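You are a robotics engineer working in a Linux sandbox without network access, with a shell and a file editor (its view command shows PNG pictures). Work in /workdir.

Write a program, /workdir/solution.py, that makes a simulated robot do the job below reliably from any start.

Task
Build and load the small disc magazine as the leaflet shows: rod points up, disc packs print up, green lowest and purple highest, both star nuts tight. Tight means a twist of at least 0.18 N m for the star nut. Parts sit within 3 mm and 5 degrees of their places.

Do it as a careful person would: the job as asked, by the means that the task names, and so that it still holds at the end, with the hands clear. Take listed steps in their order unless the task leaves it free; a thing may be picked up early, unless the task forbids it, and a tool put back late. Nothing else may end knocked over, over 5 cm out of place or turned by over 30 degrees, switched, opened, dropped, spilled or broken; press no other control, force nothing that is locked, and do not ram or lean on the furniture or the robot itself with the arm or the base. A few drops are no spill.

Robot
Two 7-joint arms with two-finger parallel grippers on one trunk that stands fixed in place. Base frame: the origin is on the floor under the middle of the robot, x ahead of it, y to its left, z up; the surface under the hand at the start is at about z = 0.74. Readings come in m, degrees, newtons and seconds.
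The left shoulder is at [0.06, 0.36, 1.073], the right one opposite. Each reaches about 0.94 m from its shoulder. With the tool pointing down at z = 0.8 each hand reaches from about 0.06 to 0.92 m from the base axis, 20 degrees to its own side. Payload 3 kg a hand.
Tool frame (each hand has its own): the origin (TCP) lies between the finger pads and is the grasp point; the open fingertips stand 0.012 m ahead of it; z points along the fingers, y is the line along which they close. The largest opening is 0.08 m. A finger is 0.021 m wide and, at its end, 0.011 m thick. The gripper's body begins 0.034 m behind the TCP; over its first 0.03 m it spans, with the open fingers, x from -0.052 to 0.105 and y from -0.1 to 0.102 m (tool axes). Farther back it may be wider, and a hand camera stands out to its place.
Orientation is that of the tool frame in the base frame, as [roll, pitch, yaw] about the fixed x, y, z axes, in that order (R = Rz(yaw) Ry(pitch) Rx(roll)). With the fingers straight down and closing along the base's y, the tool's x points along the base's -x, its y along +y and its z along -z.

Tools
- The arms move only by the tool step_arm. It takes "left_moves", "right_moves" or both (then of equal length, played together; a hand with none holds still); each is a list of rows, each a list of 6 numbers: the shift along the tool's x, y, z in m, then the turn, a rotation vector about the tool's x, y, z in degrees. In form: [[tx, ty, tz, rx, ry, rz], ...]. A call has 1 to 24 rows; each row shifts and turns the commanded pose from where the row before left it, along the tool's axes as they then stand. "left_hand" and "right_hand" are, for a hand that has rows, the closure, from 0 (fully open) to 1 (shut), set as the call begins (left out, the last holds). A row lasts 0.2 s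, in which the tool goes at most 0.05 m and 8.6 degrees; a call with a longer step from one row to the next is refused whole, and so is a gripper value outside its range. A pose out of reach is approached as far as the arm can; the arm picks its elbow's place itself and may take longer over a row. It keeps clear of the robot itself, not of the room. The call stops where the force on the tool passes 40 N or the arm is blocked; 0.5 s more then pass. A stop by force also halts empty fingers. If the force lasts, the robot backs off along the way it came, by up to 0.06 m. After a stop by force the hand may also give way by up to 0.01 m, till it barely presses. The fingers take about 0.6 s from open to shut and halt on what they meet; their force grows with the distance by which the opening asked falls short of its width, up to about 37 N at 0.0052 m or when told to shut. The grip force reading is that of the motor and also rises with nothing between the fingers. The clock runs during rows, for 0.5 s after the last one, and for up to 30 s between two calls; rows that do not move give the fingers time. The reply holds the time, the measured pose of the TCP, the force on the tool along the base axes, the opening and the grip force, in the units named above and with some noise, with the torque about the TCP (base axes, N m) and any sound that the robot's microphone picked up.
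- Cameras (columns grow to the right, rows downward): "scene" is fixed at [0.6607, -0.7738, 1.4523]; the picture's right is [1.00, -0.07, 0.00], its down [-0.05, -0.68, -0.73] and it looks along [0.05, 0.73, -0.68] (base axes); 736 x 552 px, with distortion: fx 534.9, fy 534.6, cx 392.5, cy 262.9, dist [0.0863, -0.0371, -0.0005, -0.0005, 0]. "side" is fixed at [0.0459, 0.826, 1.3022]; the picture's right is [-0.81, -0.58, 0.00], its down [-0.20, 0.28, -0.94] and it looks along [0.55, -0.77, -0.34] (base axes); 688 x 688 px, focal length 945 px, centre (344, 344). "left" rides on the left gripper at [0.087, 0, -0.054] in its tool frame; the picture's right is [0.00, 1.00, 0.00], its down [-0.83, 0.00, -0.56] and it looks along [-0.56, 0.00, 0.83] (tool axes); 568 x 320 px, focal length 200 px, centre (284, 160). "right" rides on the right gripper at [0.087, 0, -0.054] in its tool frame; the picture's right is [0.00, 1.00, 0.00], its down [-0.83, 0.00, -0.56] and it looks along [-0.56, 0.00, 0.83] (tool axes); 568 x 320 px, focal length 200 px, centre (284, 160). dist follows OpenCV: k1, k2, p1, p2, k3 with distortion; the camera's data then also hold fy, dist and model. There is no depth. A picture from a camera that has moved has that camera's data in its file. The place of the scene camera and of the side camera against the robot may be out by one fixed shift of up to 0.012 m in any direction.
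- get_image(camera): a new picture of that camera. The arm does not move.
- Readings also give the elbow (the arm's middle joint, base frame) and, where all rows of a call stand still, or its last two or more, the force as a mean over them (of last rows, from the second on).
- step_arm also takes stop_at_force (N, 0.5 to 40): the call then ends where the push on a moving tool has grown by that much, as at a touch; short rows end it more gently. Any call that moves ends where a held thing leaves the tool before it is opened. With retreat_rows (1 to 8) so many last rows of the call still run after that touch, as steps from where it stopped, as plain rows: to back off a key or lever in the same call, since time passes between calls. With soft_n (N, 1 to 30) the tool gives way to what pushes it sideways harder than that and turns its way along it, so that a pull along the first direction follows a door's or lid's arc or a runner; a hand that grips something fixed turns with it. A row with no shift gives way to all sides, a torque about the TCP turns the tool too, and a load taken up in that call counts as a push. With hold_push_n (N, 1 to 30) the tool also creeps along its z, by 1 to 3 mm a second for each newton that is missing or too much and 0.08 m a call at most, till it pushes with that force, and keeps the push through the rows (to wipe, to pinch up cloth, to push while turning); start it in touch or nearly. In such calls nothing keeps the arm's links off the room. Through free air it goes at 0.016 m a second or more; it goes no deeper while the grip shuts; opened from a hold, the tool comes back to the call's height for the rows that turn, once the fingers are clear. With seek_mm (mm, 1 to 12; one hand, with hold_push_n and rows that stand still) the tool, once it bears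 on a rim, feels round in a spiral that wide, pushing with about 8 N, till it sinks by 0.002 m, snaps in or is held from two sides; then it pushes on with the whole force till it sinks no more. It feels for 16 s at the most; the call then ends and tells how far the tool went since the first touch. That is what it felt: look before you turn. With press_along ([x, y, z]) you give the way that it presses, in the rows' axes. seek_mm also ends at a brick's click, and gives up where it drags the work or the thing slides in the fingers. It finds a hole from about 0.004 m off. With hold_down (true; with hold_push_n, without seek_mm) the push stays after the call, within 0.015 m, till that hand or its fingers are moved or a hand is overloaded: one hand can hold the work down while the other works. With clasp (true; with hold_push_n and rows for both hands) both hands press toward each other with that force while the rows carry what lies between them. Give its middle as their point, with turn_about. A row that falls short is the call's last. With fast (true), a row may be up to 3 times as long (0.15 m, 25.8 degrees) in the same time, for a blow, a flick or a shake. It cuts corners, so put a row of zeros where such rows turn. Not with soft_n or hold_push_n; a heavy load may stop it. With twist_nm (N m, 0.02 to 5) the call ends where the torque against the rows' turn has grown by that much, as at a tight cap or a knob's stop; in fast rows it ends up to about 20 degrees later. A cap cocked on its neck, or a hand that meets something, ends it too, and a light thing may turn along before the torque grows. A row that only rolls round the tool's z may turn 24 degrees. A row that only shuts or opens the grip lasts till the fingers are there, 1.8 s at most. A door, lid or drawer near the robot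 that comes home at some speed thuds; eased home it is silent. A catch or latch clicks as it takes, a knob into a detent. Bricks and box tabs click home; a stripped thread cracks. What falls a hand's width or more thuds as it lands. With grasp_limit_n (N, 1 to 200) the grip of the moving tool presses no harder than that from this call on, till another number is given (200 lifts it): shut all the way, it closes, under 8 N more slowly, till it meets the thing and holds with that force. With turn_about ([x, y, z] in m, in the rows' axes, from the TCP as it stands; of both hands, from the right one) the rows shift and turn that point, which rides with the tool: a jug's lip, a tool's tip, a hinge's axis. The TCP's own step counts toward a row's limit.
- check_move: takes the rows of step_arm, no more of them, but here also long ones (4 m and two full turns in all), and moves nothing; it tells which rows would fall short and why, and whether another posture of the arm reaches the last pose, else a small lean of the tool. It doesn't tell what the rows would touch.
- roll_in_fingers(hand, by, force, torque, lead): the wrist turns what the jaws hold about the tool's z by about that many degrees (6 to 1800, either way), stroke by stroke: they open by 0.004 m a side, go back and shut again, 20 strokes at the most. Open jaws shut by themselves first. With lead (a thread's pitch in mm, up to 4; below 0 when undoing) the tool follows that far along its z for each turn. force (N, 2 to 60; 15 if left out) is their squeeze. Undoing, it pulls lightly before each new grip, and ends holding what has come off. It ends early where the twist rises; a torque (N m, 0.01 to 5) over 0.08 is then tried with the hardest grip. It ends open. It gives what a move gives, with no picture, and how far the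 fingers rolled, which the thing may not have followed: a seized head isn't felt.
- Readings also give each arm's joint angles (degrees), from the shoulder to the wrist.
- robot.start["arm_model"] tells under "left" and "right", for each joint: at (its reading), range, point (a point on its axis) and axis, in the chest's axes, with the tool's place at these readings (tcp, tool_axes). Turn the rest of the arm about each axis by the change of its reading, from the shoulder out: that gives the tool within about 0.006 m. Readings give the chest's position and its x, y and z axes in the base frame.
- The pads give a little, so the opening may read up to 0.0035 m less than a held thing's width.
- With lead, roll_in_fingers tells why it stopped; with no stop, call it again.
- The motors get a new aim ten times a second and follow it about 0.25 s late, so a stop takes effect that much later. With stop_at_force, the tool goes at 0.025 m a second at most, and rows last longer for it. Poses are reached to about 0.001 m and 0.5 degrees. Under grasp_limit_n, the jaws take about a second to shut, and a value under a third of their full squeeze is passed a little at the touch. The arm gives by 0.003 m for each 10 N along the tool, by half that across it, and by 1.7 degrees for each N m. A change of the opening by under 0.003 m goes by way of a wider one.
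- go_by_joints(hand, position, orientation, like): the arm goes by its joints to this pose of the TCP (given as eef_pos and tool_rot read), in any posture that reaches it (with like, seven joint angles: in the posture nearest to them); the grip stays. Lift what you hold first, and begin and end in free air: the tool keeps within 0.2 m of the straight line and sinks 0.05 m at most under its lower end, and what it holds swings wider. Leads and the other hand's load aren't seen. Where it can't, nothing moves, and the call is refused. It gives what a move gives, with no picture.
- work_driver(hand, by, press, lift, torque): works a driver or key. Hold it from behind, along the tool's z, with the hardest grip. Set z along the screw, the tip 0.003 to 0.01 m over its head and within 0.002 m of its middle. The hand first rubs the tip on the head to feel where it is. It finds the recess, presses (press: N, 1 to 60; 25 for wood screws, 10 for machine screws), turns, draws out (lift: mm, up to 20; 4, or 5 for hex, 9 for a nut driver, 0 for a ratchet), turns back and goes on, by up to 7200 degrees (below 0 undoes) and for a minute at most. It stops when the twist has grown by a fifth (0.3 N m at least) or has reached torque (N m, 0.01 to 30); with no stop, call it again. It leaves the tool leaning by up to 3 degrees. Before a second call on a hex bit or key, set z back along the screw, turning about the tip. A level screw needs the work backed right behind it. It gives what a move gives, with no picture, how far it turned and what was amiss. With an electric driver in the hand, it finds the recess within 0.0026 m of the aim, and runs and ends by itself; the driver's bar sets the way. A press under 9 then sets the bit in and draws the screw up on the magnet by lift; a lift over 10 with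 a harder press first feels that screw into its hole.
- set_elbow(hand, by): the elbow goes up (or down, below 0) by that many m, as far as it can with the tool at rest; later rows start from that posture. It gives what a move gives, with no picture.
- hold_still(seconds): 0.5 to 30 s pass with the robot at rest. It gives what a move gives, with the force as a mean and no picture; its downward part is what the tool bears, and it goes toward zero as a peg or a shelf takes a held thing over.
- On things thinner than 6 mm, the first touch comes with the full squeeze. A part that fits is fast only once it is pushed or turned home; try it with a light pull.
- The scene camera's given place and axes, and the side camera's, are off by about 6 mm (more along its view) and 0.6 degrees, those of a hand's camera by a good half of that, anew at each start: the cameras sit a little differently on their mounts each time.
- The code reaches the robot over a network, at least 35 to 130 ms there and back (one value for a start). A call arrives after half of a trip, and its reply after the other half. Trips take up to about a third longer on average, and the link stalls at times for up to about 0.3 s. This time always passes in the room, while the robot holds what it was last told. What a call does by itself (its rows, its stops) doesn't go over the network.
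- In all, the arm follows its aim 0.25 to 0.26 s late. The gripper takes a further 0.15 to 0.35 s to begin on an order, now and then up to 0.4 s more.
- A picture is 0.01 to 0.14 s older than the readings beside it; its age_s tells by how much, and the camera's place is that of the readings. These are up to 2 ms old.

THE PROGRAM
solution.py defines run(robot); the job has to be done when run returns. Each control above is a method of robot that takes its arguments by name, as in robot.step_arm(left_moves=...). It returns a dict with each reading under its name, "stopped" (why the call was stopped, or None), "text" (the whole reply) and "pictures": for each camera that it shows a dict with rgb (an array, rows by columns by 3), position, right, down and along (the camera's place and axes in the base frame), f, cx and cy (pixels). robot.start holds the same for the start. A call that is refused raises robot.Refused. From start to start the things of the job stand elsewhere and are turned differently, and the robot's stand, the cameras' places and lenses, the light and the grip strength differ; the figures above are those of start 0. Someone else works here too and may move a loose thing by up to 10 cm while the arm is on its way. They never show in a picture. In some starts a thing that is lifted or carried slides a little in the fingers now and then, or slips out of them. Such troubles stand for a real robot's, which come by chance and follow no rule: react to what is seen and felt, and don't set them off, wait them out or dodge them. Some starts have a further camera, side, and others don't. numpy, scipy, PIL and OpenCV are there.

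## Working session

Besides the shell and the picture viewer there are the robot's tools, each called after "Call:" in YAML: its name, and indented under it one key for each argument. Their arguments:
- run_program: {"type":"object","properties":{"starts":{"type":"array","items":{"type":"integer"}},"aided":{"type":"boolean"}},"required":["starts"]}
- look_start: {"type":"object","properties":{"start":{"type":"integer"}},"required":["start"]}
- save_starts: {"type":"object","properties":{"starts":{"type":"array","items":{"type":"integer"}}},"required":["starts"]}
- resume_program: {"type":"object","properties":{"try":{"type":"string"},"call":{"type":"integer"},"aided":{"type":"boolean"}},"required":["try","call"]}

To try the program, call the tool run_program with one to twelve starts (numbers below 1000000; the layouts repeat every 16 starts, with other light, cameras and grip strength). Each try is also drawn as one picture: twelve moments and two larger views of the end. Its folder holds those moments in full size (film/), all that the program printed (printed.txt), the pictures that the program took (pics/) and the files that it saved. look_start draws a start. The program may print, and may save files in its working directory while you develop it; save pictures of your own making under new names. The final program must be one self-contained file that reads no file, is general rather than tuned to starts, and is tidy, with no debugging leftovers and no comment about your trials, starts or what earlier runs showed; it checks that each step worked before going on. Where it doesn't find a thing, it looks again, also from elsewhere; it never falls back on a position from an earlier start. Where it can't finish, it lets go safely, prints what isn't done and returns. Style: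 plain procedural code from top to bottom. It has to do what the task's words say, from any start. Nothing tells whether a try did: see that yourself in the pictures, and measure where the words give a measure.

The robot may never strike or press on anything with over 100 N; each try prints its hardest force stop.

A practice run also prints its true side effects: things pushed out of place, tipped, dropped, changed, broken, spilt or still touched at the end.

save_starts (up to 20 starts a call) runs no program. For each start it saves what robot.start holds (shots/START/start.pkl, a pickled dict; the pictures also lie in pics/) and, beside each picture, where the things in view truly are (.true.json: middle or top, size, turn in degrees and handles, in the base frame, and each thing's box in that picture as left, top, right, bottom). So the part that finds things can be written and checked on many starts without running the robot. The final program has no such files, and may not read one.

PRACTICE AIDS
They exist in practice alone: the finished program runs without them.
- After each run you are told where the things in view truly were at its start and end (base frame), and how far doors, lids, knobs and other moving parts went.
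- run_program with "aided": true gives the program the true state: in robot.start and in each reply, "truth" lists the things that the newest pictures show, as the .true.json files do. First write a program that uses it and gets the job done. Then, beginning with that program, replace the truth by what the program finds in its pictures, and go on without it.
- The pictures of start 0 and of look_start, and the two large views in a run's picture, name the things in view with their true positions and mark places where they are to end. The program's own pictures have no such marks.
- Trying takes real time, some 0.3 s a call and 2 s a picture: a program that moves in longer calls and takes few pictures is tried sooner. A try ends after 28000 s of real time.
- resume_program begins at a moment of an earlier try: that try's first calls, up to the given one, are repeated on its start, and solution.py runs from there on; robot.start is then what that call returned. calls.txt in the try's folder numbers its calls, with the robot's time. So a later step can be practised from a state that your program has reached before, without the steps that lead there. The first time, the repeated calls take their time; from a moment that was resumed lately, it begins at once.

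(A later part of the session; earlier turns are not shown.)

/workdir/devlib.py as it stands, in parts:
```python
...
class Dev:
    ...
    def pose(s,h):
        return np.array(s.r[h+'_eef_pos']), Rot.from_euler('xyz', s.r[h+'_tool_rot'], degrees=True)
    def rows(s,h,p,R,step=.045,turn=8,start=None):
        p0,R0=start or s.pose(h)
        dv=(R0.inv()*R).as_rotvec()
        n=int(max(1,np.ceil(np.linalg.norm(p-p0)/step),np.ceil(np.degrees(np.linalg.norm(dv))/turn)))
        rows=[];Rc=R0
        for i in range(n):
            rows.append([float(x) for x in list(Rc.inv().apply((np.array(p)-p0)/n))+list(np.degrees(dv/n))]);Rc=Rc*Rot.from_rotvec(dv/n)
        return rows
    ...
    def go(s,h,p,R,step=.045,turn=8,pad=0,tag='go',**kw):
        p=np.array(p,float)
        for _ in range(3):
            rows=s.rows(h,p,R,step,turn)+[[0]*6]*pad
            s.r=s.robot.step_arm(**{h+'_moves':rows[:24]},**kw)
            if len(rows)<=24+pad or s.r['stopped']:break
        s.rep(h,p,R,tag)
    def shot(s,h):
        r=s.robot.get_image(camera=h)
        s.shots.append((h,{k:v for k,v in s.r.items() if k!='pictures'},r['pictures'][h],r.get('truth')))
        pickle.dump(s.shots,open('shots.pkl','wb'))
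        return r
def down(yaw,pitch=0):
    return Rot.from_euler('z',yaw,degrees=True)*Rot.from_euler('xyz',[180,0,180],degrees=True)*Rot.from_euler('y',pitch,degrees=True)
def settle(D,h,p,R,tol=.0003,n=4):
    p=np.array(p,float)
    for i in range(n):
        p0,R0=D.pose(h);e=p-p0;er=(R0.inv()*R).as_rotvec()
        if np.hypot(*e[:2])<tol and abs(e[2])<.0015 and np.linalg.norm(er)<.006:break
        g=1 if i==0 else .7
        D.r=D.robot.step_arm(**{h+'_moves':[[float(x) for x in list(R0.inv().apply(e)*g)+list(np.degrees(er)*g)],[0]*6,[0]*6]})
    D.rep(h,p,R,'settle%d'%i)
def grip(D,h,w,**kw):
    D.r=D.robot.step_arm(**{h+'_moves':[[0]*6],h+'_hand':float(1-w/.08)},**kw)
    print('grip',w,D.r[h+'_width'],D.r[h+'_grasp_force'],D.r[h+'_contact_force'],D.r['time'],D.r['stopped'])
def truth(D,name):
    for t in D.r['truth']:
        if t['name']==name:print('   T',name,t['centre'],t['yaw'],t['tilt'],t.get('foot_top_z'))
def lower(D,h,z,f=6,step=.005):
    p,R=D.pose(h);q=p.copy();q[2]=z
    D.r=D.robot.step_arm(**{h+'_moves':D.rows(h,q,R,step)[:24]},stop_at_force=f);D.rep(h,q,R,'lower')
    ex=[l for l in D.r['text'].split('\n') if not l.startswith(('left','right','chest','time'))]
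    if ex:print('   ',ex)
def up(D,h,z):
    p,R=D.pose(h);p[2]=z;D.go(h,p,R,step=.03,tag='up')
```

View /workdir/v/a.png

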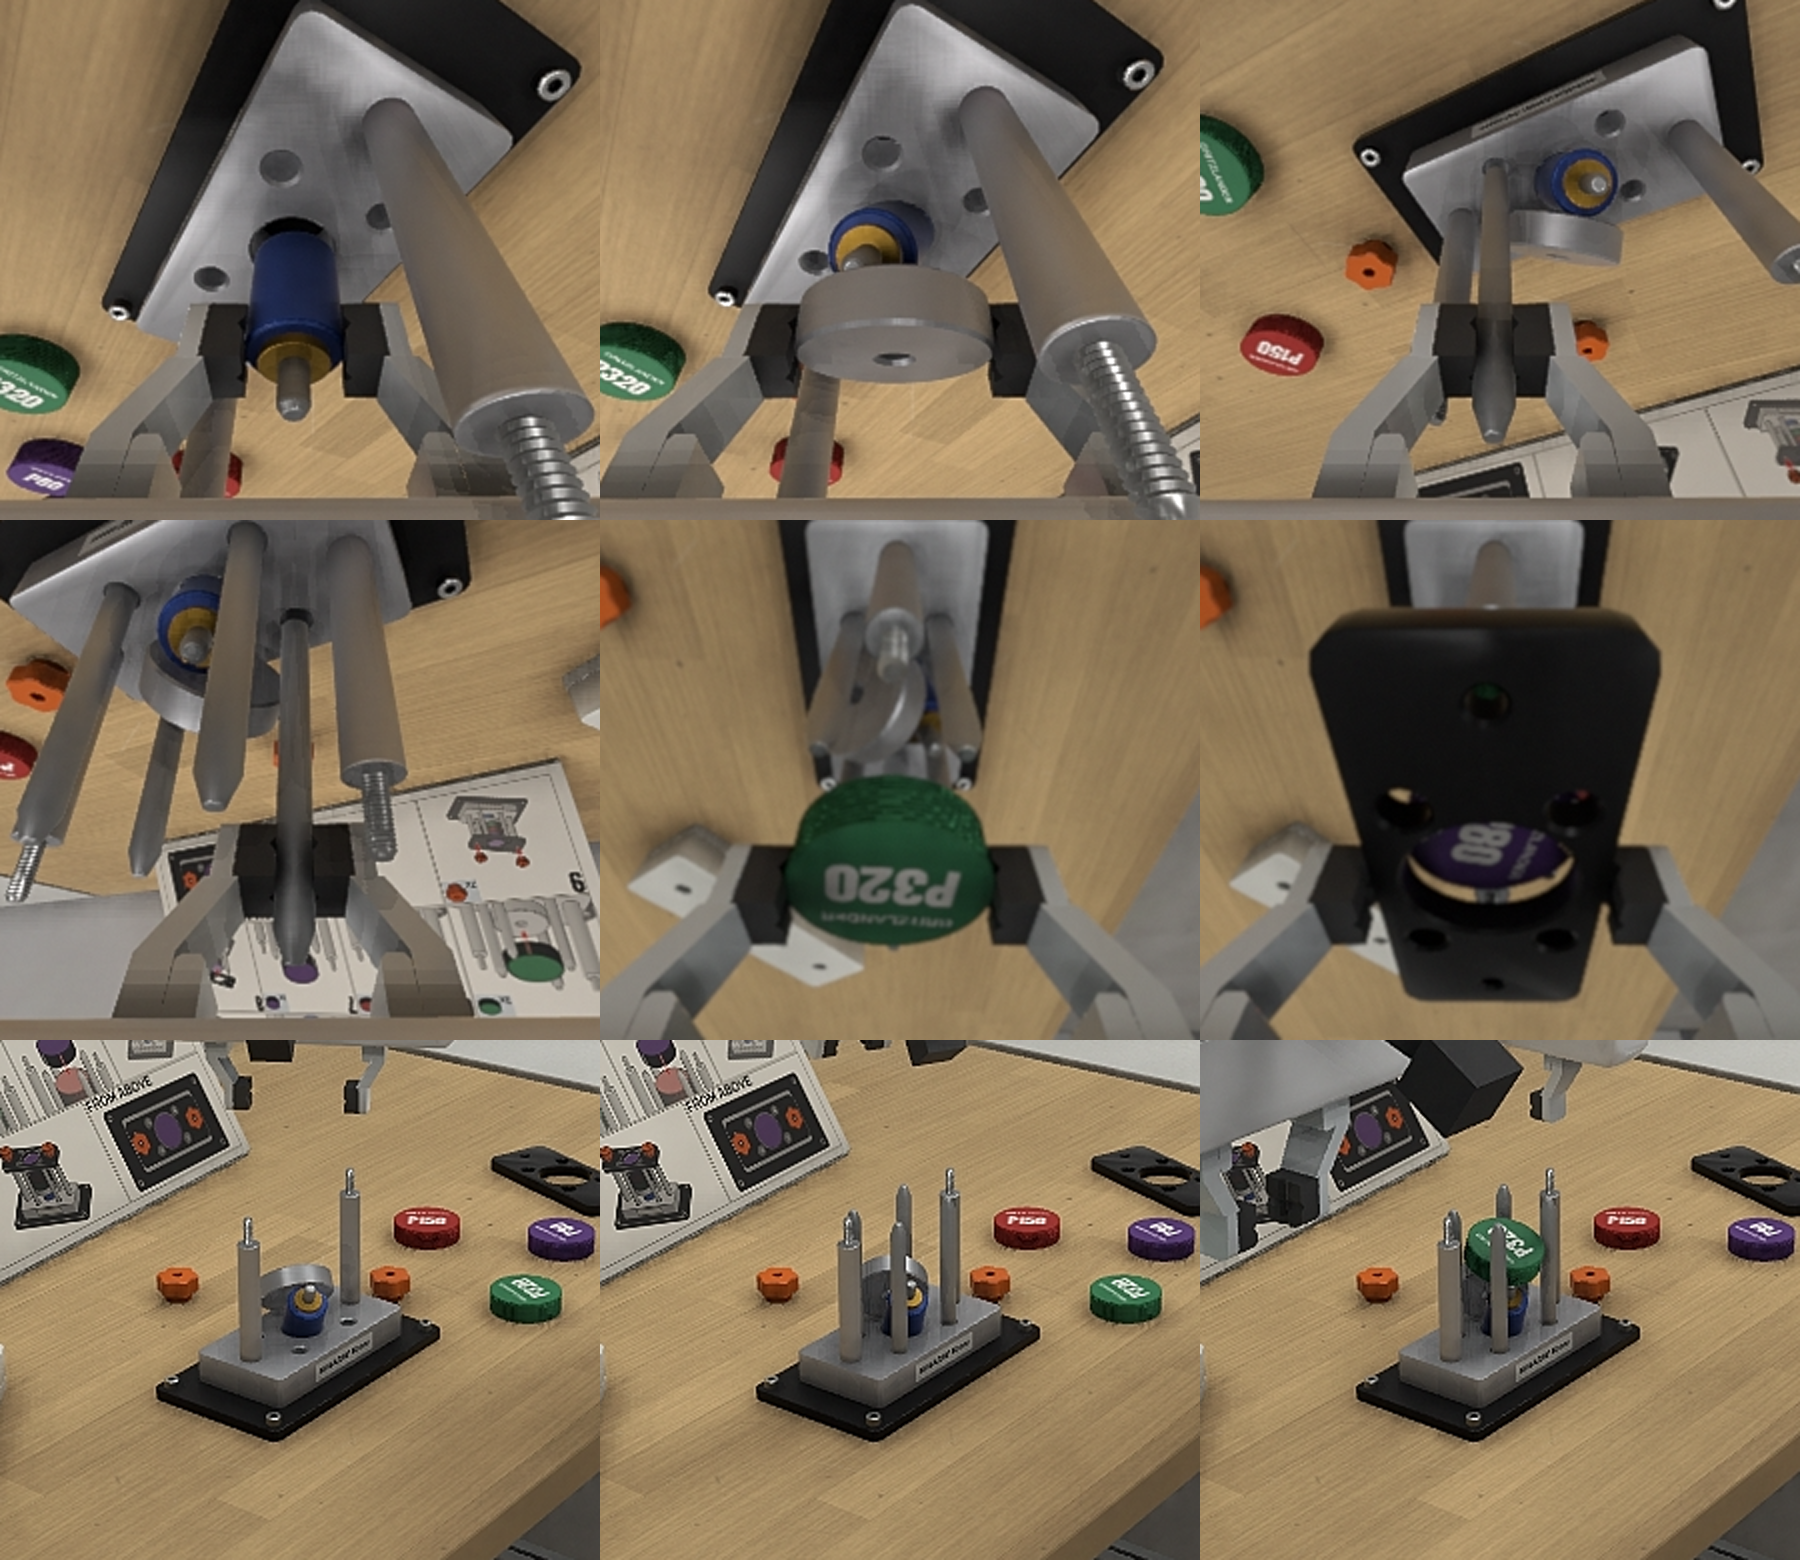

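```bash
cd /workdir; cat > solution.py <<'E'
import sys; sys.path.insert(0,'/workdir')
from devlib import *
import io,contextlib
def run(robot):
    D=Dev(robot);S=np.array([.7301,-.082,0]);h='right'
    D.go('left',[.5,.4,1.05],down(0))
    def probe(yaw,x,y):
        with contextlib.redirect_stdout(io.StringIO()):
            R=down(yaw);p=S-R.apply([x,y,0]);p[2]=.845
            D.go(h,p,R,pad=1,right_hand=1.0);settle(D,h,p,R,tol=.0005,n=2)
            q=p.copy();q[2]=.777;D.r=robot.step_arm(right_moves=D.rows(h,q,R,.003)[:24],stop_at_force=2.5)
            p1,R1=D.pose(h);s=D.r['stopped'];F=R1.inv().apply(D.r['right_contact_force'])
            loc=R1.inv().apply(S+[0,0,.8595]-p1)
            up(D,h,.845)
        print(yaw,'stud in tool',np.round(loc*1000,1),'STOP' if s else 'free',np.round(F,1))
    D.go(h,[.73,-.125,.92],down(90))
    for x,y in((-.018,.05),(-.024,.05),(-.028,.05),(-.032,.05),(-.036,.05),(-.040,.05),(-.034,.037),(-.040,.037),(-.045,.037),(-.045,.026),(-.040,.026),(-.050,.026),(-.045,.02),(-.045,0),(-.03,0),(-.053,0),(-.057,0),(-.045,-.026),(-.040,-.037),(-.034,-.05)):probe(90,x,y)
    D.go(h,[.73,-.125,.92],down(90));D.go(h,[.73,-.125,.92],down(-90))
    for x,y in((.024,.05),(.030,.05),(.036,.05),(.036,.037),(.036,0),(.045,.026),(.045,0),(.052,0),(.065,0),(.08,0),(.095,0),(.09,.02)):probe(-90,x,y)
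E
```

```text
(no output)
```

Call:
run_program:
  starts: [0]

```text
start 0: the program ran to its end; ended at 216 s after 142 calls; force stops 0; side effects: none; picture: runs/006_start0/film.png
truly, at the start (base frame, m): lift cylinder middle [0.653, 0.13, 0.764], turned 120.0 degrees; lift plate middle [0.643, 0.06, 0.747], turned -76.0 degrees; guide rod middle [0.795, 0.247, 0.801], turned -53.0 degrees; guide rod middle [0.822, 0.21, 0.801], turned -53.0 degrees; guide rod middle [0.85, 0.173, 0.801], turned -53.0 degrees; guide rod middle [0.878, 0.137, 0.801], turned -53.0 degrees; fine disc pack middle [0.66, -0.192, 0.747], turned -25.0 degrees; medium disc pack middle [0.787, -0.256, 0.747], turned -148.0 degrees; coarse disc pack middle [0.693, -0.297, 0.747], turned -18.0 degrees; ring plate middle [0.756, -0.41, 0.745], turned 160.0 degrees; star nut middle [0.747, -0.152, 0.749], turned -12.0 degrees; star nut middle [0.867, -0.063, 0.749], turned -118.0 degrees; rod block middle [0.836, 0.192, 0.754], turned -53.0 degrees
truly, at the end (base frame, m): lift cylinder middle [0.653, 0.13, 0.764], turned 120.0 degrees; lift plate middle [0.643, 0.06, 0.747], turned -76.0 degrees; guide rod middle [0.795, 0.247, 0.801], turned -53.0 degrees; guide rod middle [0.822, 0.21, 0.801], turned -53.0 degrees; guide rod middle [0.85, 0.173, 0.801], turned -53.0 degrees; guide rod middle [0.878, 0.137, 0.801], turned -53.0 degrees; fine disc pack middle [0.66, -0.192, 0.747], turned -25.0 degrees; medium disc pack middle [0.787, -0.256, 0.747], turned -148.0 degrees; coarse disc pack middle [0.693, -0.297, 0.747], turned -18.0 degrees; ring plate middle [0.756, -0.41, 0.745], turned 160.0 degrees; star nut middle [0.747, -0.152, 0.749], turned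 -12.0 degrees; star nut middle [0.867, -0.063, 0.749], turned -118.0 degrees; leaflet middle [1.084, -0.096, 0.873], turned -85.0 degrees; rod block middle [0.836, 0.192, 0.754], turned -53.0 degrees
go left [0.498  0.3986 1.0502] err [-2.  -1.4  0.2] [0.2 0.  0.1] None t 1.8 F [0.2, -0.6, -0.8] w 0.0802 0.0
go right [ 0.7304 -0.1246  0.9209] err [0.4 0.4 0.9] [ 0.1 -0.1 -0.1] None t 4.8 F [0.0, -0.2, 1.2] w 0.0803 0.1
90 stud in tool [-18.1  51.1 -22.6] STOP [-0.5 -0.7 -1.1]
90 stud in tool [-23.8  49.1 -24.6] STOP [ 0.  -0.4 -1.1]
90 stud in tool [-28.2  50.3 -26.5] STOP [ 0.5 -0.4  0.6]
90 stud in tool [-32.   50.4 -29. ] STOP [-0.5 -0.7 -0.3]
90 stud in tool [-36.7  50.6 -32. ] STOP [ 0.6 -0.4  0.6]
90 stud in tool [-39.4  48.7 -34.5] STOP [ 0.5 -0.2  0.8]
90 stud in tool [-34.   38.3 -32.3] STOP [0.9 0.8 0.5]
90 stud in tool [-39.5  37.1 -38.1] STOP [ 0.8  0.3 -0.1]
90 stud in tool [-45.4  37.8 -44.6] STOP [ 0.1 -0.2  0.3]
90 stud in tool [-44.   26.4 -50. ] STOP [-0.1  0.2 -0.6]
90 stud in tool [-40.   25.8 -45.4] STOP [-0.1 -0.1 -0.4]
90 stud in tool [-49.7  25.4 -58.9] STOP [-0.4  0.2 -0.5]
90 stud in tool [-43.2  20.2 -53.3] STOP [0.5 0.1 0.3]
90 stud in tool [-45.3  -0.2 -41.8] STOP [-0.   0.1  0. ]
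90 stud in tool [-29.8   0.3 -30.8] STOP [-0.8 -0.5 -1.3]
90 stud in tool [-53.3   0.5 -42.1] STOP [-0.4 -0.6 -0.3]
90 stud in tool [-56.5  -0.1 -59.1] STOP [-0.5 -1.6 -0.2]
90 stud in tool [-45.1 -25.1 -64.4] STOP [ 2.1 -0.7 -0.2]
90 stud in tool [-40.3 -35.8 -48.6] STOP [-0.1  0.8 -0.1]
90 stud in tool [-34.3 -51.1 -38.6] STOP [ 0.3  1.6 -0.2]
go right [ 0.7312 -0.1254  0.9207] err [ 1.2 -0.4  0.7] [-0.1  0.  -0. ] None t 122.4 F [0.6, 0.5, 0.3] w 0.0 28.1
go right [ 0.7298 -0.1246  0.9205] err [-0.2  0.4  0.5] [-0.4  0.4  0.3] None t 127.5 F [-0.5, -0.2, 0.1] w 0.0 28.3
-90 stud in tool [ 24.8  50.  -25.7] STOP [ 0.9  0.9 -0.1]
-90 stud in tool [ 30.1  48.7 -29. ] STOP [ 0.4 -1.   0.1]
-90 stud in tool [ 36.2  49.9 -33. ] STOP [-0.1  0.6 -0.1]
-90 stud in tool [ 36.8  37.1 -37.5] STOP [-0.8 -0.2 -0.9]
-90 stud in tool [ 36.2  -0.3 -47.9] STOP [ 1.  -1.  -0.3]
-90 stud in tool [ 46.2  25.3 -55.7] STOP [-0.7 -0.   0.3]
-90 stud in tool [ 45.   -0.3 -70.6] STOP [-0.   0.9  0.5]
-90 stud in tool [ 51.4  -0.1 -76.1] STOP [-1.5 -0.1  1. ]
-90 stud in tool [ 66.   -0.  -70.5] STOP [-0.4 -0.3  0.4]
-90 stud in tool [ 78.7  -0.  -56.3] STOP [ 2.2 -0.5 -0.7]
-90 stud in tool [ 94.    1.  -45.6] STOP [ 0.6 -0.4  0. ]
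-90 stud in tool [ 90.   19.  -82.6] free [ 0.5 -1.1 -0.7]
```

```bash
cd /workdir; cat > solution.py <<'E'
import sys; sys.path.insert(0,'/workdir')
from devlib import *
import io,contextlib
def run(robot):
    D=Dev(robot);S=np.array([.7301,-.082,0]);h='right'
    D.go('left',[.5,.4,1.05],down(0))
    def probe(yaw,x,y,S=S,top=.8595,mode=0):
        with contextlib.redirect_stdout(io.StringIO()):
            R=down(yaw);p=S-R.apply([x,y,0]);p[2]=top+.03
            D.go(h,p,R,right_hand=1.0);p[2]=top-.0145
            D.go(h,p,R,pad=1,right_hand=1.0);settle(D,h,p,R,tol=.0005,n=2)
        print('probe',yaw,x,y)
        if mode==0:
            q=p.copy();q[2]=top-.08;D.r=robot.step_arm(right_moves=D.rows(h,q,R,.003)[:24],stop_at_force=2.5)
            p1,R1=D.pose(h);print(np.round(R1.inv().apply(S+[0,0,top]-p1)*1000,1),D.r['stopped'])
        for i in range(14):
            D.r=robot.step_arm(right_moves=[[0,0,.002,0,0,0],[0]*6,[0]*6])
            p1,R1=D.pose(h);F=R1.inv().apply(D.r['right_mean force'])
            print('  ',np.round(R1.inv().apply(S+[0,0,top]-p1)*1000,1),np.round(F,1),np.round(R1.inv().apply(D.r['right_torque']),2),D.r['stopped'])
            if np.linalg.norm(F)>8:break
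        D.shot('side');D.shot('scene')
        with contextlib.redirect_stdout(io.StringIO()): up(D,h,top+.04)
    D.go(h,[.73,-.125,.92],down(90))
    probe(90,-.018,.05)
    probe(90,-.0,.05,mode=1)
    probe(90,-.040,.037)
    probe(90,-.0,-.05,mode=1)
E
```

```text
(no output)
```

Call:
run_program:
  starts: [0]
  aided: true

```text
start 0: the program ran to its end; ended at 55 s after 52 calls; force stops 0; side effects: none; picture: runs/007_start0/film.png
truly, at the start (base frame, m): lift cylinder middle [0.653, 0.13, 0.764], turned 120.0 degrees; lift plate middle [0.643, 0.06, 0.747], turned -76.0 degrees; guide rod middle [0.795, 0.247, 0.801], turned -53.0 degrees; guide rod middle [0.822, 0.21, 0.801], turned -53.0 degrees; guide rod middle [0.85, 0.173, 0.801], turned -53.0 degrees; guide rod middle [0.878, 0.137, 0.801], turned -53.0 degrees; fine disc pack middle [0.66, -0.192, 0.747], turned -25.0 degrees; medium disc pack middle [0.787, -0.256, 0.747], turned -148.0 degrees; coarse disc pack middle [0.693, -0.297, 0.747], turned -18.0 degrees; ring plate middle [0.756, -0.41, 0.745], turned 160.0 degrees; star nut middle [0.747, -0.152, 0.749], turned -12.0 degrees; star nut middle [0.867, -0.063, 0.749], turned -118.0 degrees; rod block middle [0.836, 0.192, 0.754], turned -53.0 degrees
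truly, at the end (base frame, m): lift cylinder middle [0.653, 0.13, 0.764], turned 120.0 degrees; lift plate middle [0.643, 0.06, 0.747], turned -76.0 degrees; guide rod middle [0.795, 0.247, 0.801], turned -53.0 degrees; guide rod middle [0.822, 0.21, 0.801], turned -53.0 degrees; guide rod middle [0.85, 0.173, 0.801], turned -53.0 degrees; guide rod middle [0.878, 0.137, 0.801], turned -53.0 degrees; fine disc pack middle [0.66, -0.192, 0.747], turned -25.0 degrees; medium disc pack middle [0.787, -0.256, 0.747], turned -148.0 degrees; coarse disc pack middle [0.693, -0.297, 0.747], turned -18.0 degrees; ring plate middle [0.756, -0.41, 0.745], turned 160.0 degrees; star nut middle [0.747, -0.152, 0.749], turned -12.0 degrees; star nut middle [0.867, -0.063, 0.749], turned -118.0 degrees; rod block middle [0.836, 0.192, 0.754], turned -53.0 degrees; leaflet middle [1.084, -0.096, 0.873], turned -85.0 degrees
go left [0.498  0.3986 1.0502] err [-2.  -1.4  0.2] [0.2 0.  0.1] None t 1.8 F [0.2, -0.6, -0.8] w 0.0802 0.0
go right [ 0.7304 -0.1246  0.9209] err [0.4 0.4 0.9] [ 0.1 -0.1 -0.1] None t 4.8 F [0.0, -0.2, 1.2] w 0.0803 0.1
probe 90 -0.018 0.05
[-18.5  49.2 -22.7] stopped in row 5 (right hand): the force on the tool changed by as much as was asked; the commanded pose now lies on the row's line, as far along as the tool got
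   [-18.4  49.2 -22.7] [ 0.3  0.9 -3.2] [-0.14 -0.05 -0.03] None
   [-18.3  49.2 -22.8] [ 1.1  1.6 -6.4] [-0.25 -0.14 -0.08] None
   [-18.4  49.2 -22.8] [ 1.3  2.4 -8.2] [-0.43 -0.16 -0.07] None
probe 90 -0.0 0.05
   [  0.7  50.2 -17.4] [0.2 0.2 0.1] [-0.02 -0.01 -0.01] None
   [  0.7  50.3 -19.4] [-0.1  0.3 -0. ] [-0.02  0.03 -0.  ] None
   [  0.7  50.1 -20.5] [ 0.2  0.2 -2.1] [-0.13  0.02 -0.02] None
   [  0.6  50.1 -20.5] [-1.1  2.8 -4.7] [-0.17  0.05  0.05] None
   [  0.6  50.1 -20.5] [-1.1  0.6 -7.8] [-0.39  0.04  0.03] None
   [  0.6  50.1 -20.6] [  1.2   5.6 -11.4] [-0.45 -0.04 -0.03] None
probe 90 -0.04 0.037
[-38.5  35.6 -38. ] stopped in row 10 (right hand): the force on the tool changed by as much as was asked; the commanded pose now lies on the row's line, as far along as the tool got
   [-38.5  35.7 -37.9] [ 3.2  3.5 -4.1] [ 0.05 -0.25 -0.24] None
   [-38.4  35.6 -38. ] [ 2.5  3.9 -6.8] [-0.05 -0.36 -0.27] None
probe 90 -0.0 -0.05
   [  0.5 -49.8 -15.9] [-0.1 -0.1 -0.1] [-0.01 -0.01 -0.01] None
   [  0.5 -49.7 -17.2] [0.4 0.4 0.1] [-0.01  0.    0.01] None
   [  0.4 -49.9 -19.4] [-0.3 -0.2  0.1] [-0.01  0.01  0.02] None
   [  0.4 -50.  -20.6] [-0.2 -0.1  0.3] [-0.01  0.02  0.  ] None
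   [  0.5 -49.8 -23.1] [-0.1 -0.2  0. ] [ 0.    0.   -0.02] None
   [  0.6 -49.7 -24.6] [ 0.1 -0.  -0.3] [-0.02 -0.02 -0.02] None
   [  0.5 -49.7 -26.6] [-0.2  0.2  0.3] [-0.   -0.    0.01] None
   [  0.5 -49.4 -27.2] [ 0.2  0.1 -1.8] [0.12 0.01 0.  ] None
   [  0.5 -49.2 -27.3] [ 1.  2. -6.] [ 0.38 -0.04  0.04] None
   [  0.7 -49.3 -27.2] [ 0.7  1.6 -8.8] [0.48 0.02 0.05] None
```

```bash
cd /workdir; cp runs/006_start0/solution.py solution.py; python3 - <<'E'
s=open('/workdir/solution.py').read()
i=s.index("    for x,y in((-.018,.05)")
s=s[:i]+'''    for x,y in((0,-.032),(0,-.065),(0,-.08),(0,-.095),(0,-.104),(0,-.112),(-.025,-.08),(-.04,-.07),(-.05,-.055),(-.025,-.03),(-.025,-.018),(-.025,.018),(-.022,0),(-.048,-.021),(-.048,-.016),(-.048,.016),(-.055,-.012),(-.06,0)):probe(90,x,y)
    D.go(h,[.73,-.125,.92],down(90));D.go(h,[.73,-.125,.92],down(-90))
    for x,y in((0,.032),(0,.065),(0,.08),(0,.095),(0,.108),(0,.118),(.03,.09),(.05,.06),(.056,.055),(.025,0),(.025,.018),(.025,-.018),(.036,-.015),(.05,.015),(.05,-.015),(.105,0),(.112,0),(.09,.014)):probe(-90,x,y)
'''
open('/workdir/solution.py','w').write(s)
E
```

```text
(no output)
```

Call:
run_program:
  starts: [0]
  aided: true

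```text
start 0: the program crashed; ended at 127 s after 88 calls; force stops 2, the hardest at 40 N; side effects: none; picture: runs/008_start0/film.png
truly, at the start (base frame, m): lift cylinder middle [0.653, 0.13, 0.764], turned 120.0 degrees; lift plate middle [0.643, 0.06, 0.747], turned -76.0 degrees; guide rod middle [0.795, 0.247, 0.801], turned -53.0 degrees; guide rod middle [0.822, 0.21, 0.801], turned -53.0 degrees; guide rod middle [0.85, 0.173, 0.801], turned -53.0 degrees; guide rod middle [0.878, 0.137, 0.801], turned -53.0 degrees; fine disc pack middle [0.66, -0.192, 0.747], turned -25.0 degrees; medium disc pack middle [0.787, -0.256, 0.747], turned -148.0 degrees; coarse disc pack middle [0.693, -0.297, 0.747], turned -18.0 degrees; ring plate middle [0.756, -0.41, 0.745], turned 160.0 degrees; star nut middle [0.747, -0.152, 0.749], turned -12.0 degrees; star nut middle [0.867, -0.063, 0.749], turned -118.0 degrees; rod block middle [0.836, 0.192, 0.754], turned -53.0 degrees
truly, at the end (base frame, m): lift cylinder middle [0.653, 0.13, 0.764], turned 120.0 degrees; lift plate middle [0.643, 0.06, 0.747], turned -76.0 degrees; guide rod middle [0.795, 0.247, 0.801], turned -53.0 degrees; guide rod middle [0.822, 0.21, 0.801], turned -53.0 degrees; guide rod middle [0.85, 0.173, 0.801], turned -53.0 degrees; guide rod middle [0.878, 0.137, 0.801], turned -53.0 degrees; fine disc pack middle [0.66, -0.192, 0.747], turned -25.0 degrees; medium disc pack middle [0.787, -0.256, 0.747], turned -148.0 degrees; coarse disc pack middle [0.693, -0.297, 0.747], turned -18.0 degrees; ring plate middle [0.756, -0.41, 0.745], turned 160.0 degrees; star nut middle [0.747, -0.152, 0.749], turned -12.0 degrees; star nut middle [0.867, -0.063, 0.749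], turned -118.0 degrees; leaflet middle [1.084, -0.096, 0.873], turned -85.0 degrees; rod block middle [0.836, 0.192, 0.754], turned -53.0 degrees
-1. ]
90 stud in tool [  -0.6 -104.1  -48.1] STOP [ 0.7 -0.7 -0.1]
90 stud in tool [  -0.8 -111.8  -79.4] STOP [-0.2 -0.2  0.9]
90 stud in tool [-24.  -79.1 -31. ] STOP [-0.1 -0.1 -0.8]
90 stud in tool [-39.3 -70.6 -45.8] STOP [ 0.3 -0.1 -0.1]
90 stud in tool [-50.2 -54.5 -57.9] STOP [ 0.9 -1.   0.5]
90 stud in tool [-24.4 -30.5 -31. ] STOP [-0.4 -0.2 -0.2]
90 stud in tool [-25.2 -18.  -30.9] STOP [0.1 0.7 0.2]
90 stud in tool [-24.7  17.6 -30.8] STOP [ 0.7 -0.6 -0.3]
90 stud in tool [-22.3   0.2 -31. ] STOP [-0.6  0.2 -0. ]
90 stud in tool [-48.  -21.3 -59. ] STOP [-0.2 -0.9  0.4]
90 stud in tool [-47.5 -15.1 -42. ] STOP [ 0.9 -0.4  0.2]
90 stud in tool [-47.1  16.2 -42. ] STOP [ 0.5  0.9 -1.2]
90 stud in tool [-54.2 -13.2 -42. ] STOP [ 0.6  0.2 -0.1]
90 stud in tool [-59.8  -0.8 -84.3] free [ 0.7  0.1 -0.1]
go right [ 0.7306 -0.1257  0.9205] err [ 0.6 -0.7  0.5] [-0.3  0.  -0.2] None t 121.0 F [-0.4, 0.1, 0.1] w 0.0001 28.8
go right [ 0.7302 -0.1244  0.9201] err [0.2 0.6 0.1] [-0.12  0.19  9.3 ] None t 126.3 F [0.2, 0.2, 0.4] w 0.0001 28.7
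Traceback (most recent call last):
  File "solution.py", line 19, in run
    for x,y in((0,.032),(0,.065),(0,.08),(0,.095),(0,.108),(0,.118),(.03,.09),(.05,.06),(.056,.055),(.025,0),(.025,.018),(.025,-.018),(.036,-.015),(.05,.015),(.05,-.015),(.105,0),(.112,0),(.09,.014)):probe(-90,x,y)
                                                                                                                                                                                                        ~~~~~^^^^^^^^^
  File "solution.py", line 10, in probe
    D.go(h,p,R,pad=1,right_hand=1.0);settle(D,h,p,R,tol=.0005,n=2)
                                     ~~~~~~^^^^^^^^^^^^^^^^^^^^^^^
  File "/workdir/devlib.py", line 40, in settle
    D.r=D.robot.step_arm(**{h+'_moves':[[float(x) for x in list(R0.inv().apply(e)*g)+list(np.degrees(er)*g)],[0]*6,[0]*6]})
        ~~~~~~~~~~~~~~~~^^^^^^^^^^^^^^^^^^^^^^^^^^^^^^^^^^^^^^^^^^^^^^^^^^^^^^^^^^^^^^^^^^^^^^^^^^^^^^^^^^^^^^^^^^^^^^^^^^^
Refused: row 1 steps farther than a row can; nothing moved
```

```bash
cd /workdir; grep 'stud in' runs/008_start0/printed.txt | head -5; python3 - <<'E'
s=open('/workdir/solution.py').read()
i=s.index("    D.go(h,[.73,-.125,.92],down(90))\n");j=s.index("    for x,y in((0,.032)")
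s=s[:i]+'    D.go(h,[.73,-.125,.92],down(-90))\n'+s[j:]
s=s.replace("(.09,.014)","(.09,.014),(.031,0),(.034,-.012),(.04,-.012)")
open('/workdir/solution.py','w').write(s)
E
```

```text
90 stud in tool [-13.6 -23.2  -0.1] STOP [ 1.   0.7 -2.4]
90 stud in tool [ -0.8 -63.8 -27.3] STOP [-0.1  0.  -0.1]
90 stud in tool [  0.2 -79.7 -31. ] STOP [-0.4 -0.5 -0.3]
90 stud in tool [ -0.3 -95.5 -31. ] STOP [ 0.6  0.3 -1. ]
90 stud in tool [  -0.6 -104.1  -48.1] STOP [ 0.7 -0.7 -0.1]
```

Call:
run_program:
  starts: [0]
  aided: true

```text
start 0: the program ran to its end; ended at 150 s after 99 calls; force stops 4, the hardest at 40 N; side effects: none; picture: runs/009_start0/film.png
truly, at the start (base frame, m): lift cylinder middle [0.653, 0.13, 0.764], turned 120.0 degrees; lift plate middle [0.643, 0.06, 0.747], turned -76.0 degrees; guide rod middle [0.795, 0.247, 0.801], turned -53.0 degrees; guide rod middle [0.822, 0.21, 0.801], turned -53.0 degrees; guide rod middle [0.85, 0.173, 0.801], turned -53.0 degrees; guide rod middle [0.878, 0.137, 0.801], turned -53.0 degrees; fine disc pack middle [0.66, -0.192, 0.747], turned -25.0 degrees; medium disc pack middle [0.787, -0.256, 0.747], turned -148.0 degrees; coarse disc pack middle [0.693, -0.297, 0.747], turned -18.0 degrees; ring plate middle [0.756, -0.41, 0.745], turned 160.0 degrees; star nut middle [0.747, -0.152, 0.749], turned -12.0 degrees; star nut middle [0.867, -0.063, 0.749], turned -118.0 degrees; rod block middle [0.836, 0.192, 0.754], turned -53.0 degrees
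truly, at the end (base frame, m): lift cylinder middle [0.653, 0.13, 0.764], turned 120.0 degrees; lift plate middle [0.643, 0.06, 0.747], turned -76.0 degrees; guide rod middle [0.795, 0.247, 0.801], turned -53.0 degrees; guide rod middle [0.822, 0.21, 0.801], turned -53.0 degrees; guide rod middle [0.85, 0.173, 0.801], turned -53.0 degrees; guide rod middle [0.878, 0.137, 0.801], turned -53.0 degrees; fine disc pack middle [0.66, -0.192, 0.747], turned -25.0 degrees; medium disc pack middle [0.787, -0.256, 0.747], turned -148.0 degrees; coarse disc pack middle [0.693, -0.297, 0.747], turned -18.0 degrees; ring plate middle [0.756, -0.41, 0.745], turned 160.0 degrees; star nut middle [0.747, -0.152, 0.749], turned -12.0 degrees; star nut middle [0.867, -0.063, 0.749], turned -118.0 degrees; leaflet middle [1.084, -0.096, 0.873], turned -85.0 degrees; rod block middle [0.836, 0.192, 0.754], turned -53.0 degrees
go left [0.498  0.3985 1.0502] err [-2.  -1.5  0.2] [0.2 0.  0.1] None t 1.8 F [0.1, -0.6, -0.7] w 0.0802 0.0
go right [ 0.7313 -0.1257  0.92  ] err [ 1.3 -0.7  0. ] [-0.1 -0.1  0.4] None t 4.8 F [0.0, -0.5, 0.8] w 0.0803 0.1
-90 stud in tool [13.6 23.6  1.3] STOP [ 0.2 -0.4 -0.8]
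-90 stud in tool [  0.2  65.1 -20.8] STOP [ 0.8 -1.4 -0. ]
-90 stud in tool [  0.1  79.9 -25.2] STOP [-0.3 -0.1 -0.1]
-90 stud in tool [ -1.1  93.7 -30.9] STOP [-0.5  0.3  0. ]
-90 stud in tool [ -1.8 109.3 -55.5] STOP [ 0.2 -0.1 -0.2]
-90 stud in tool [ -0.3 117.6 -83. ] free [ 0.7 -0.4 -0.2]
-90 stud in tool [ 28.8  89.4 -31. ] STOP [ 0.1 -0.6  0.2]
-90 stud in tool [ 48.9  60.5 -48.2] STOP [-0.5 -0.2 -0.4]
-90 stud in tool [ 56.5  55.4 -69. ] STOP [-0.7 -0.2 -0.1]
-90 stud in tool [ 23.1  -0.  -31.1] STOP [-1.4 -0.4 -1.3]
-90 stud in tool [ 24.7  18.1 -31.1] STOP [-0.3  0.9  0.4]
-90 stud in tool [ 24.9 -16.9 -31.2] STOP [-0.2 -0.5 -0.7]
-90 stud in tool [ 36.8 -15.  -48.1] STOP [-0.6 -0.4 -0.7]
-90 stud in tool [ 51.2  16.2 -71.5] STOP [0.3 0.9 0.9]
-90 stud in tool [ 50.3 -14.7 -81.1] free [ 0.4 -0.5  1. ]
-90 stud in tool [104.7  -0.6 -55.8] STOP [ 0.4 -0.1  0.6]
-90 stud in tool [112.   -0.9 -74.5] STOP [-0.9 -0.2 -0.1]
-90 stud in tool [ 90.1  15.5 -62.7] STOP [0.1 0.1 1.2]
-90 stud in tool [ 30.   -1.  -30.9] STOP [-0.  -0.2  0.2]
-90 stud in tool [ 33.3 -12.1 -31.4] STOP [-1.4  0.4  0.1]
-90 stud in tool [ 40.6 -13.  -70.6] STOP [-0.9 -1.  -0.1]
```

```bash
cd /workdir; cat > t.py <<'E'
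import numpy as np
from scipy.optimize import least_squares
A=np.array([(0.6,50.1,-20.5),(-18.4,49.2,-22.7),(-23.8,49.1,-24.6),(-28.2,50.3,-26.5),(-32,50.4,-29),(-36.7,50.6,-32),(-39.4,48.7,-34.5),(-34,38.3,-32.3),(-38.5,35.7,-38),(-45.4,37.8,-44.6),(-44,26.4,-50),(-40,25.8,-45.4),(-49.7,25.4,-58.9),(-43.2,20.2,-53.3),(24.8,50,-25.7),(30.1,48.7,-29),(36.2,49.9,-33),(36.8,37.1,-37.5),(46.2,25.3,-55.7),(.2,65.1,-20.8),(.1,79.9,-25.2),(-1.8,109.3,-55.5),(48.9,60.5,-48.2),(56.5,55.4,-69),(51.2,16.2,-71.5)])
B=np.array([(.5,-49.4,-27.2),(-.8,-63.8,-27.3),(-45.1,-25.1,-64.4),(-40.3,-35.8,-48.6),(-34.3,-51.1,-38.6),(-.6,-104.1,-48.1),(-.8,-111.8,-79.4),(-39.3,-70.6,-45.8),(-50.2,-54.5,-57.9)])
C=np.array([(36.2,-.3,-47.9),(45,-.3,-70.6),(36.8,-15,-48.1),(40.6,-13,-70.6)])
def d(q,P):
    h=np.hypot(P[:,0]-q[3],P[:,1]-q[0])
    a=np.hypot(np.maximum(h-3,0),P[:,2]-q[1]);b=np.hypot(np.maximum(h-7,0),np.maximum(P[:,2]+17-q[1],0))
    return np.minimum(a,b)-q[2]
for P,q in((A,[57,-76,55,0]),(B,[-56,-76,50,0])):
    s=least_squares(d,q,args=(P,),loss='soft_l1');print(s.x.round(1),s.fun.round(1))
E
python3 t.py
```

```text
[ 54.4 -76.5  55.7  -0.8] [ 0.4  0.3  0.2  0.1 -0.3 -0.2 -0.3  0.1 -0.8 -0.8 -0.4 -0.5  1.   0.8
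  0.1 -0.3 -0.3 -0.9  0.6  0.6  0.4  0.4 -0.7 -0.8  5.9]
[-54.4 -82.3  55.4   2.4] [-0.2  0.1  0.4 -0.3 -0.1  2.6 -1.1  0.1 -0.1]
```

```bash
cd /workdir; cat > solution.py <<'E'
import sys; sys.path.insert(0,'/workdir')
from devlib import *
import devlib,io,contextlib
def run(robot):
    D=Dev(robot);B=np.array([.7301,-.03])
    def pick(h,xy,z,R,w,zup=.93):
      with contextlib.redirect_stdout(io.StringIO()):
        D.go(h,[*xy,zup],R,**{h+'_hand':float(1-w/.08)});D.go(h,[*xy,z+.03],R,pad=2);D.go(h,[*xy,z],R,step=.015,pad=2);settle(D,h,[*xy,z],R)
      grip(D,h,0)
      with contextlib.redirect_stdout(io.StringIO()):up(D,h,zup)
    def place(h,xy,z0,z1,R,w,name,zup=.93,f=6):
        with contextlib.redirect_stdout(io.StringIO()):
            D.go(h,[*xy,zup],R);D.go(h,[*xy,z0],R,step=.03,pad=2)
        settle(D,h,[*xy,z0],R);lower(D,h,z1,f);truth(D,name)
        if w:
            grip(D,h,w);up(D,h,zup);truth(D,name)
    D.go('right',[.5,-.4,1.05],down(0))
    h='left'
    pick(h,[.653,.130],.7905,down(0),.04)
    place(h,B,.825,.795,down(-66),.02,'lift cylinder')
    pick(h,[.643,.060],.757,down(0),.075)
    place(h,B,.822,.795,down(-66),.06,'lift plate')
    D.shot('side')
    for xy,pit,hole in(([.795,.247],0,(-.018,-.0255)),([.822,.210],0,(.018,-.0255)),([.850,.173],15,(-.018,.0255)),([.878,.137],22,(.018,.0255))):
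        pick(h,xy,.842,down(-10,-pit),.03,.97)
        place(h,B+hole,.866,.834,down(-45,-pit),.018,'none',.97)
    truth(D,'guide rod')
    D.shot('side')
    D.go('left',[.5,.4,1.05],down(0))
    h='right'
    for xy,z,n in(([.66,-.192],.799,'fine'),([.787,-.256],.814,'medium'),([.693,-.297],.829,'coarse')):
        pick(h,xy,.757,down(70 if n=='fine' else 0),.07)
        place(h,B,.878,z+.012,down(90),.06,n+' disc pack')
    D.shot('side')
    pick(h,[.756,-.410],.7545,down(-20),.078)
    place(h,B,.88,.85,down(90),.075,'ring plate')
    D.shot('side');D.shot('right')
    pick(h,[.747,-.152],.759,down(18),.05)
    truth(D,'star nut')
    place(h,B+[0,-.052],.888,.87,down(20),None,'star nut',f=3)
    D.shot('side');D.shot('right')
    for i in range(4):
        D.r=robot.roll_in_fingers(hand=h,by=1800,force=15,torque=.25,lead=1.0)
        print([l for l in D.r['text'].split('\n') if not l.startswith(('left','chest'))]);truth(D,'star nut')
        print([k for k in D.r if not k.startswith(('left','right','chest'))])
        D.shot('side')
        if D.r['stopped']:break
    up(D,h,.93)
E
```

```text
(no output)
```

Call:
run_program:
  starts: [0]
  aided: true

```text
start 0: the program crashed; ended at 267 s after 180 calls; force stops 2, the hardest at 50 N; side effects: none; picture: runs/010_start0/film.png
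truly, at the start (base frame, m): lift cylinder middle [0.653, 0.13, 0.764], turned 120.0 degrees; lift plate middle [0.643, 0.06, 0.747], turned -76.0 degrees; guide rod middle [0.795, 0.247, 0.801], turned -53.0 degrees; guide rod middle [0.822, 0.21, 0.801], turned -53.0 degrees; guide rod middle [0.85, 0.173, 0.801], turned -53.0 degrees; guide rod middle [0.878, 0.137, 0.801], turned -53.0 degrees; fine disc pack middle [0.66, -0.192, 0.747], turned -25.0 degrees; medium disc pack middle [0.787, -0.256, 0.747], turned -148.0 degrees; coarse disc pack middle [0.693, -0.297, 0.747], turned -18.0 degrees; ring plate middle [0.756, -0.41, 0.745], turned 160.0 degrees; star nut middle [0.747, -0.152, 0.749], turned -12.0 degrees; star nut middle [0.867, -0.063, 0.749], turned -118.0 degrees; rod block middle [0.836, 0.192, 0.754], turned -53.0 degrees
truly, at the end (base frame, m): lift cylinder middle [0.739, 0.105, 0.764], turned 124.0 degrees; lift plate middle [0.73, -0.031, 0.775], turned -142.0 degrees; guide rod middle [0.712, -0.056, 0.801], turned -88.0 degrees; guide rod middle [0.748, -0.056, 0.801], turned -88.0 degrees; guide rod middle [0.712, -0.005, 0.801], turned -88.0 degrees; guide rod middle [0.748, -0.005, 0.801], turned -88.0 degrees; fine disc pack middle [0.731, -0.03, 0.79], turned -6.0 degrees; medium disc pack middle [0.73, -0.03, 0.804], turned -58.0 degrees; coarse disc pack middle [0.73, -0.03, 0.819], turned 72.0 degrees; ring plate middle [0.73, -0.029, 0.85], turned -90.0 degrees; star nut middle [0.747, -0.152, 0.749], turned -12.0 degrees; star nut middle [0.867, -0.063, 0.749], turned -118.0 degrees; leaflet middle [1.084, -0.096, 0.873], turned -85.0 degrees; rod block middle [0.836, 0.192, 0.754], turned -53.0 degrees
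0.6 -0.8  0.3] [0. 0. 0.] None t 233.6 F [0.9, -0.4, -0.7] w 0.0483 36.9
   T coarse disc pack [0.73, -0.03, 0.832] 72.0 0 [0.824, 0.84]
grip 0.06 0.0605 0.1 [0.1, -0.1, -0.4] 234.8 None
up right [ 0.7296 -0.0317  0.9298] err [ 0.1 -1.4 -0.2] [0.  0.1 0. ] None t 235.9 F [1.1, -0.1, -0.7] w 0.0605 0.0
   T coarse disc pack [0.73, -0.03, 0.819] 72.0 0 [0.812, 0.827]
grip 0 0.0577 36.3 [0.4, 0.2, 0.0] 246.6 None
settle3 right [ 0.7301 -0.0308  0.8793] err [ 0.  -0.8 -0.7] [-0.3 -0.   0.3] None t 257.8 F [0.4, 0.6, -1.1] w 0.0577 36.8
lower right [ 0.7303 -0.0296  0.8596] err [0.2 1.2 9.6] [ 0.3  0.  -0.3] stopped in row 6 (right hand): the force on the tool changed by as much as was asked; the commanded pose now lies on the row's line, as far along as the tool got t 259.6 F [0.3, -1.0, 1.5] w 0.0577 37.3
    ["stopped in row 6 (right hand): the force on the tool changed by as much as was asked; the commanded pose now lies on the row's line, as far along as the tool got"]
   T ring plate [0.73, -0.03, 0.851] -90.0 0 [0.845, 0.856]
grip 0.075 0.075 0.0 [-0.4, 0.1, 0.3] 260.7 None
up right [ 0.7287 -0.031   0.9308] err [-1.6 -1.4  0.8] [0. 0. 0.] None t 261.9 F [0.1, -1.0, 0.1] w 0.075 0.1
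   T ring plate [0.73, -0.029, 0.85] -90.0 0 [0.845, 0.855]
Traceback (most recent call last):
  File "solution.py", line 38, in run
    pick(h,[.747,-.152],.759,down(18),.05)
    ~~~~^^^^^^^^^^^^^^^^^^^^^^^^^^^^^^^^^^
  File "solution.py", line 8, in pick
    D.go(h,[*xy,zup],R,**{h+'_hand':float(1-w/.08)});D.go(h,[*xy,z+.03],R,pad=2);D.go(h,[*xy,z],R,step=.015,pad=2);settle(D,h,[*xy,z],R)
                                                                                                                   ~~~~~~^^^^^^^^^^^^^^^
  File "/workdir/devlib.py", line 40, in settle
    D.r=D.robot.step_arm(**{h+'_moves':[[float(x) for x in list(R0.inv().apply(e)*g)+list(np.degrees(er)*g)],[0]*6,[0]*6]})
        ~~~~~~~~~~~~~~~~^^^^^^^^^^^^^^^^^^^^^^^^^^^^^^^^^^^^^^^^^^^^^^^^^^^^^^^^^^^^^^^^^^^^^^^^^^^^^^^^^^^^^^^^^^^^^^^^^^^
Refused: row 1 steps farther than a row can; nothing moved
```

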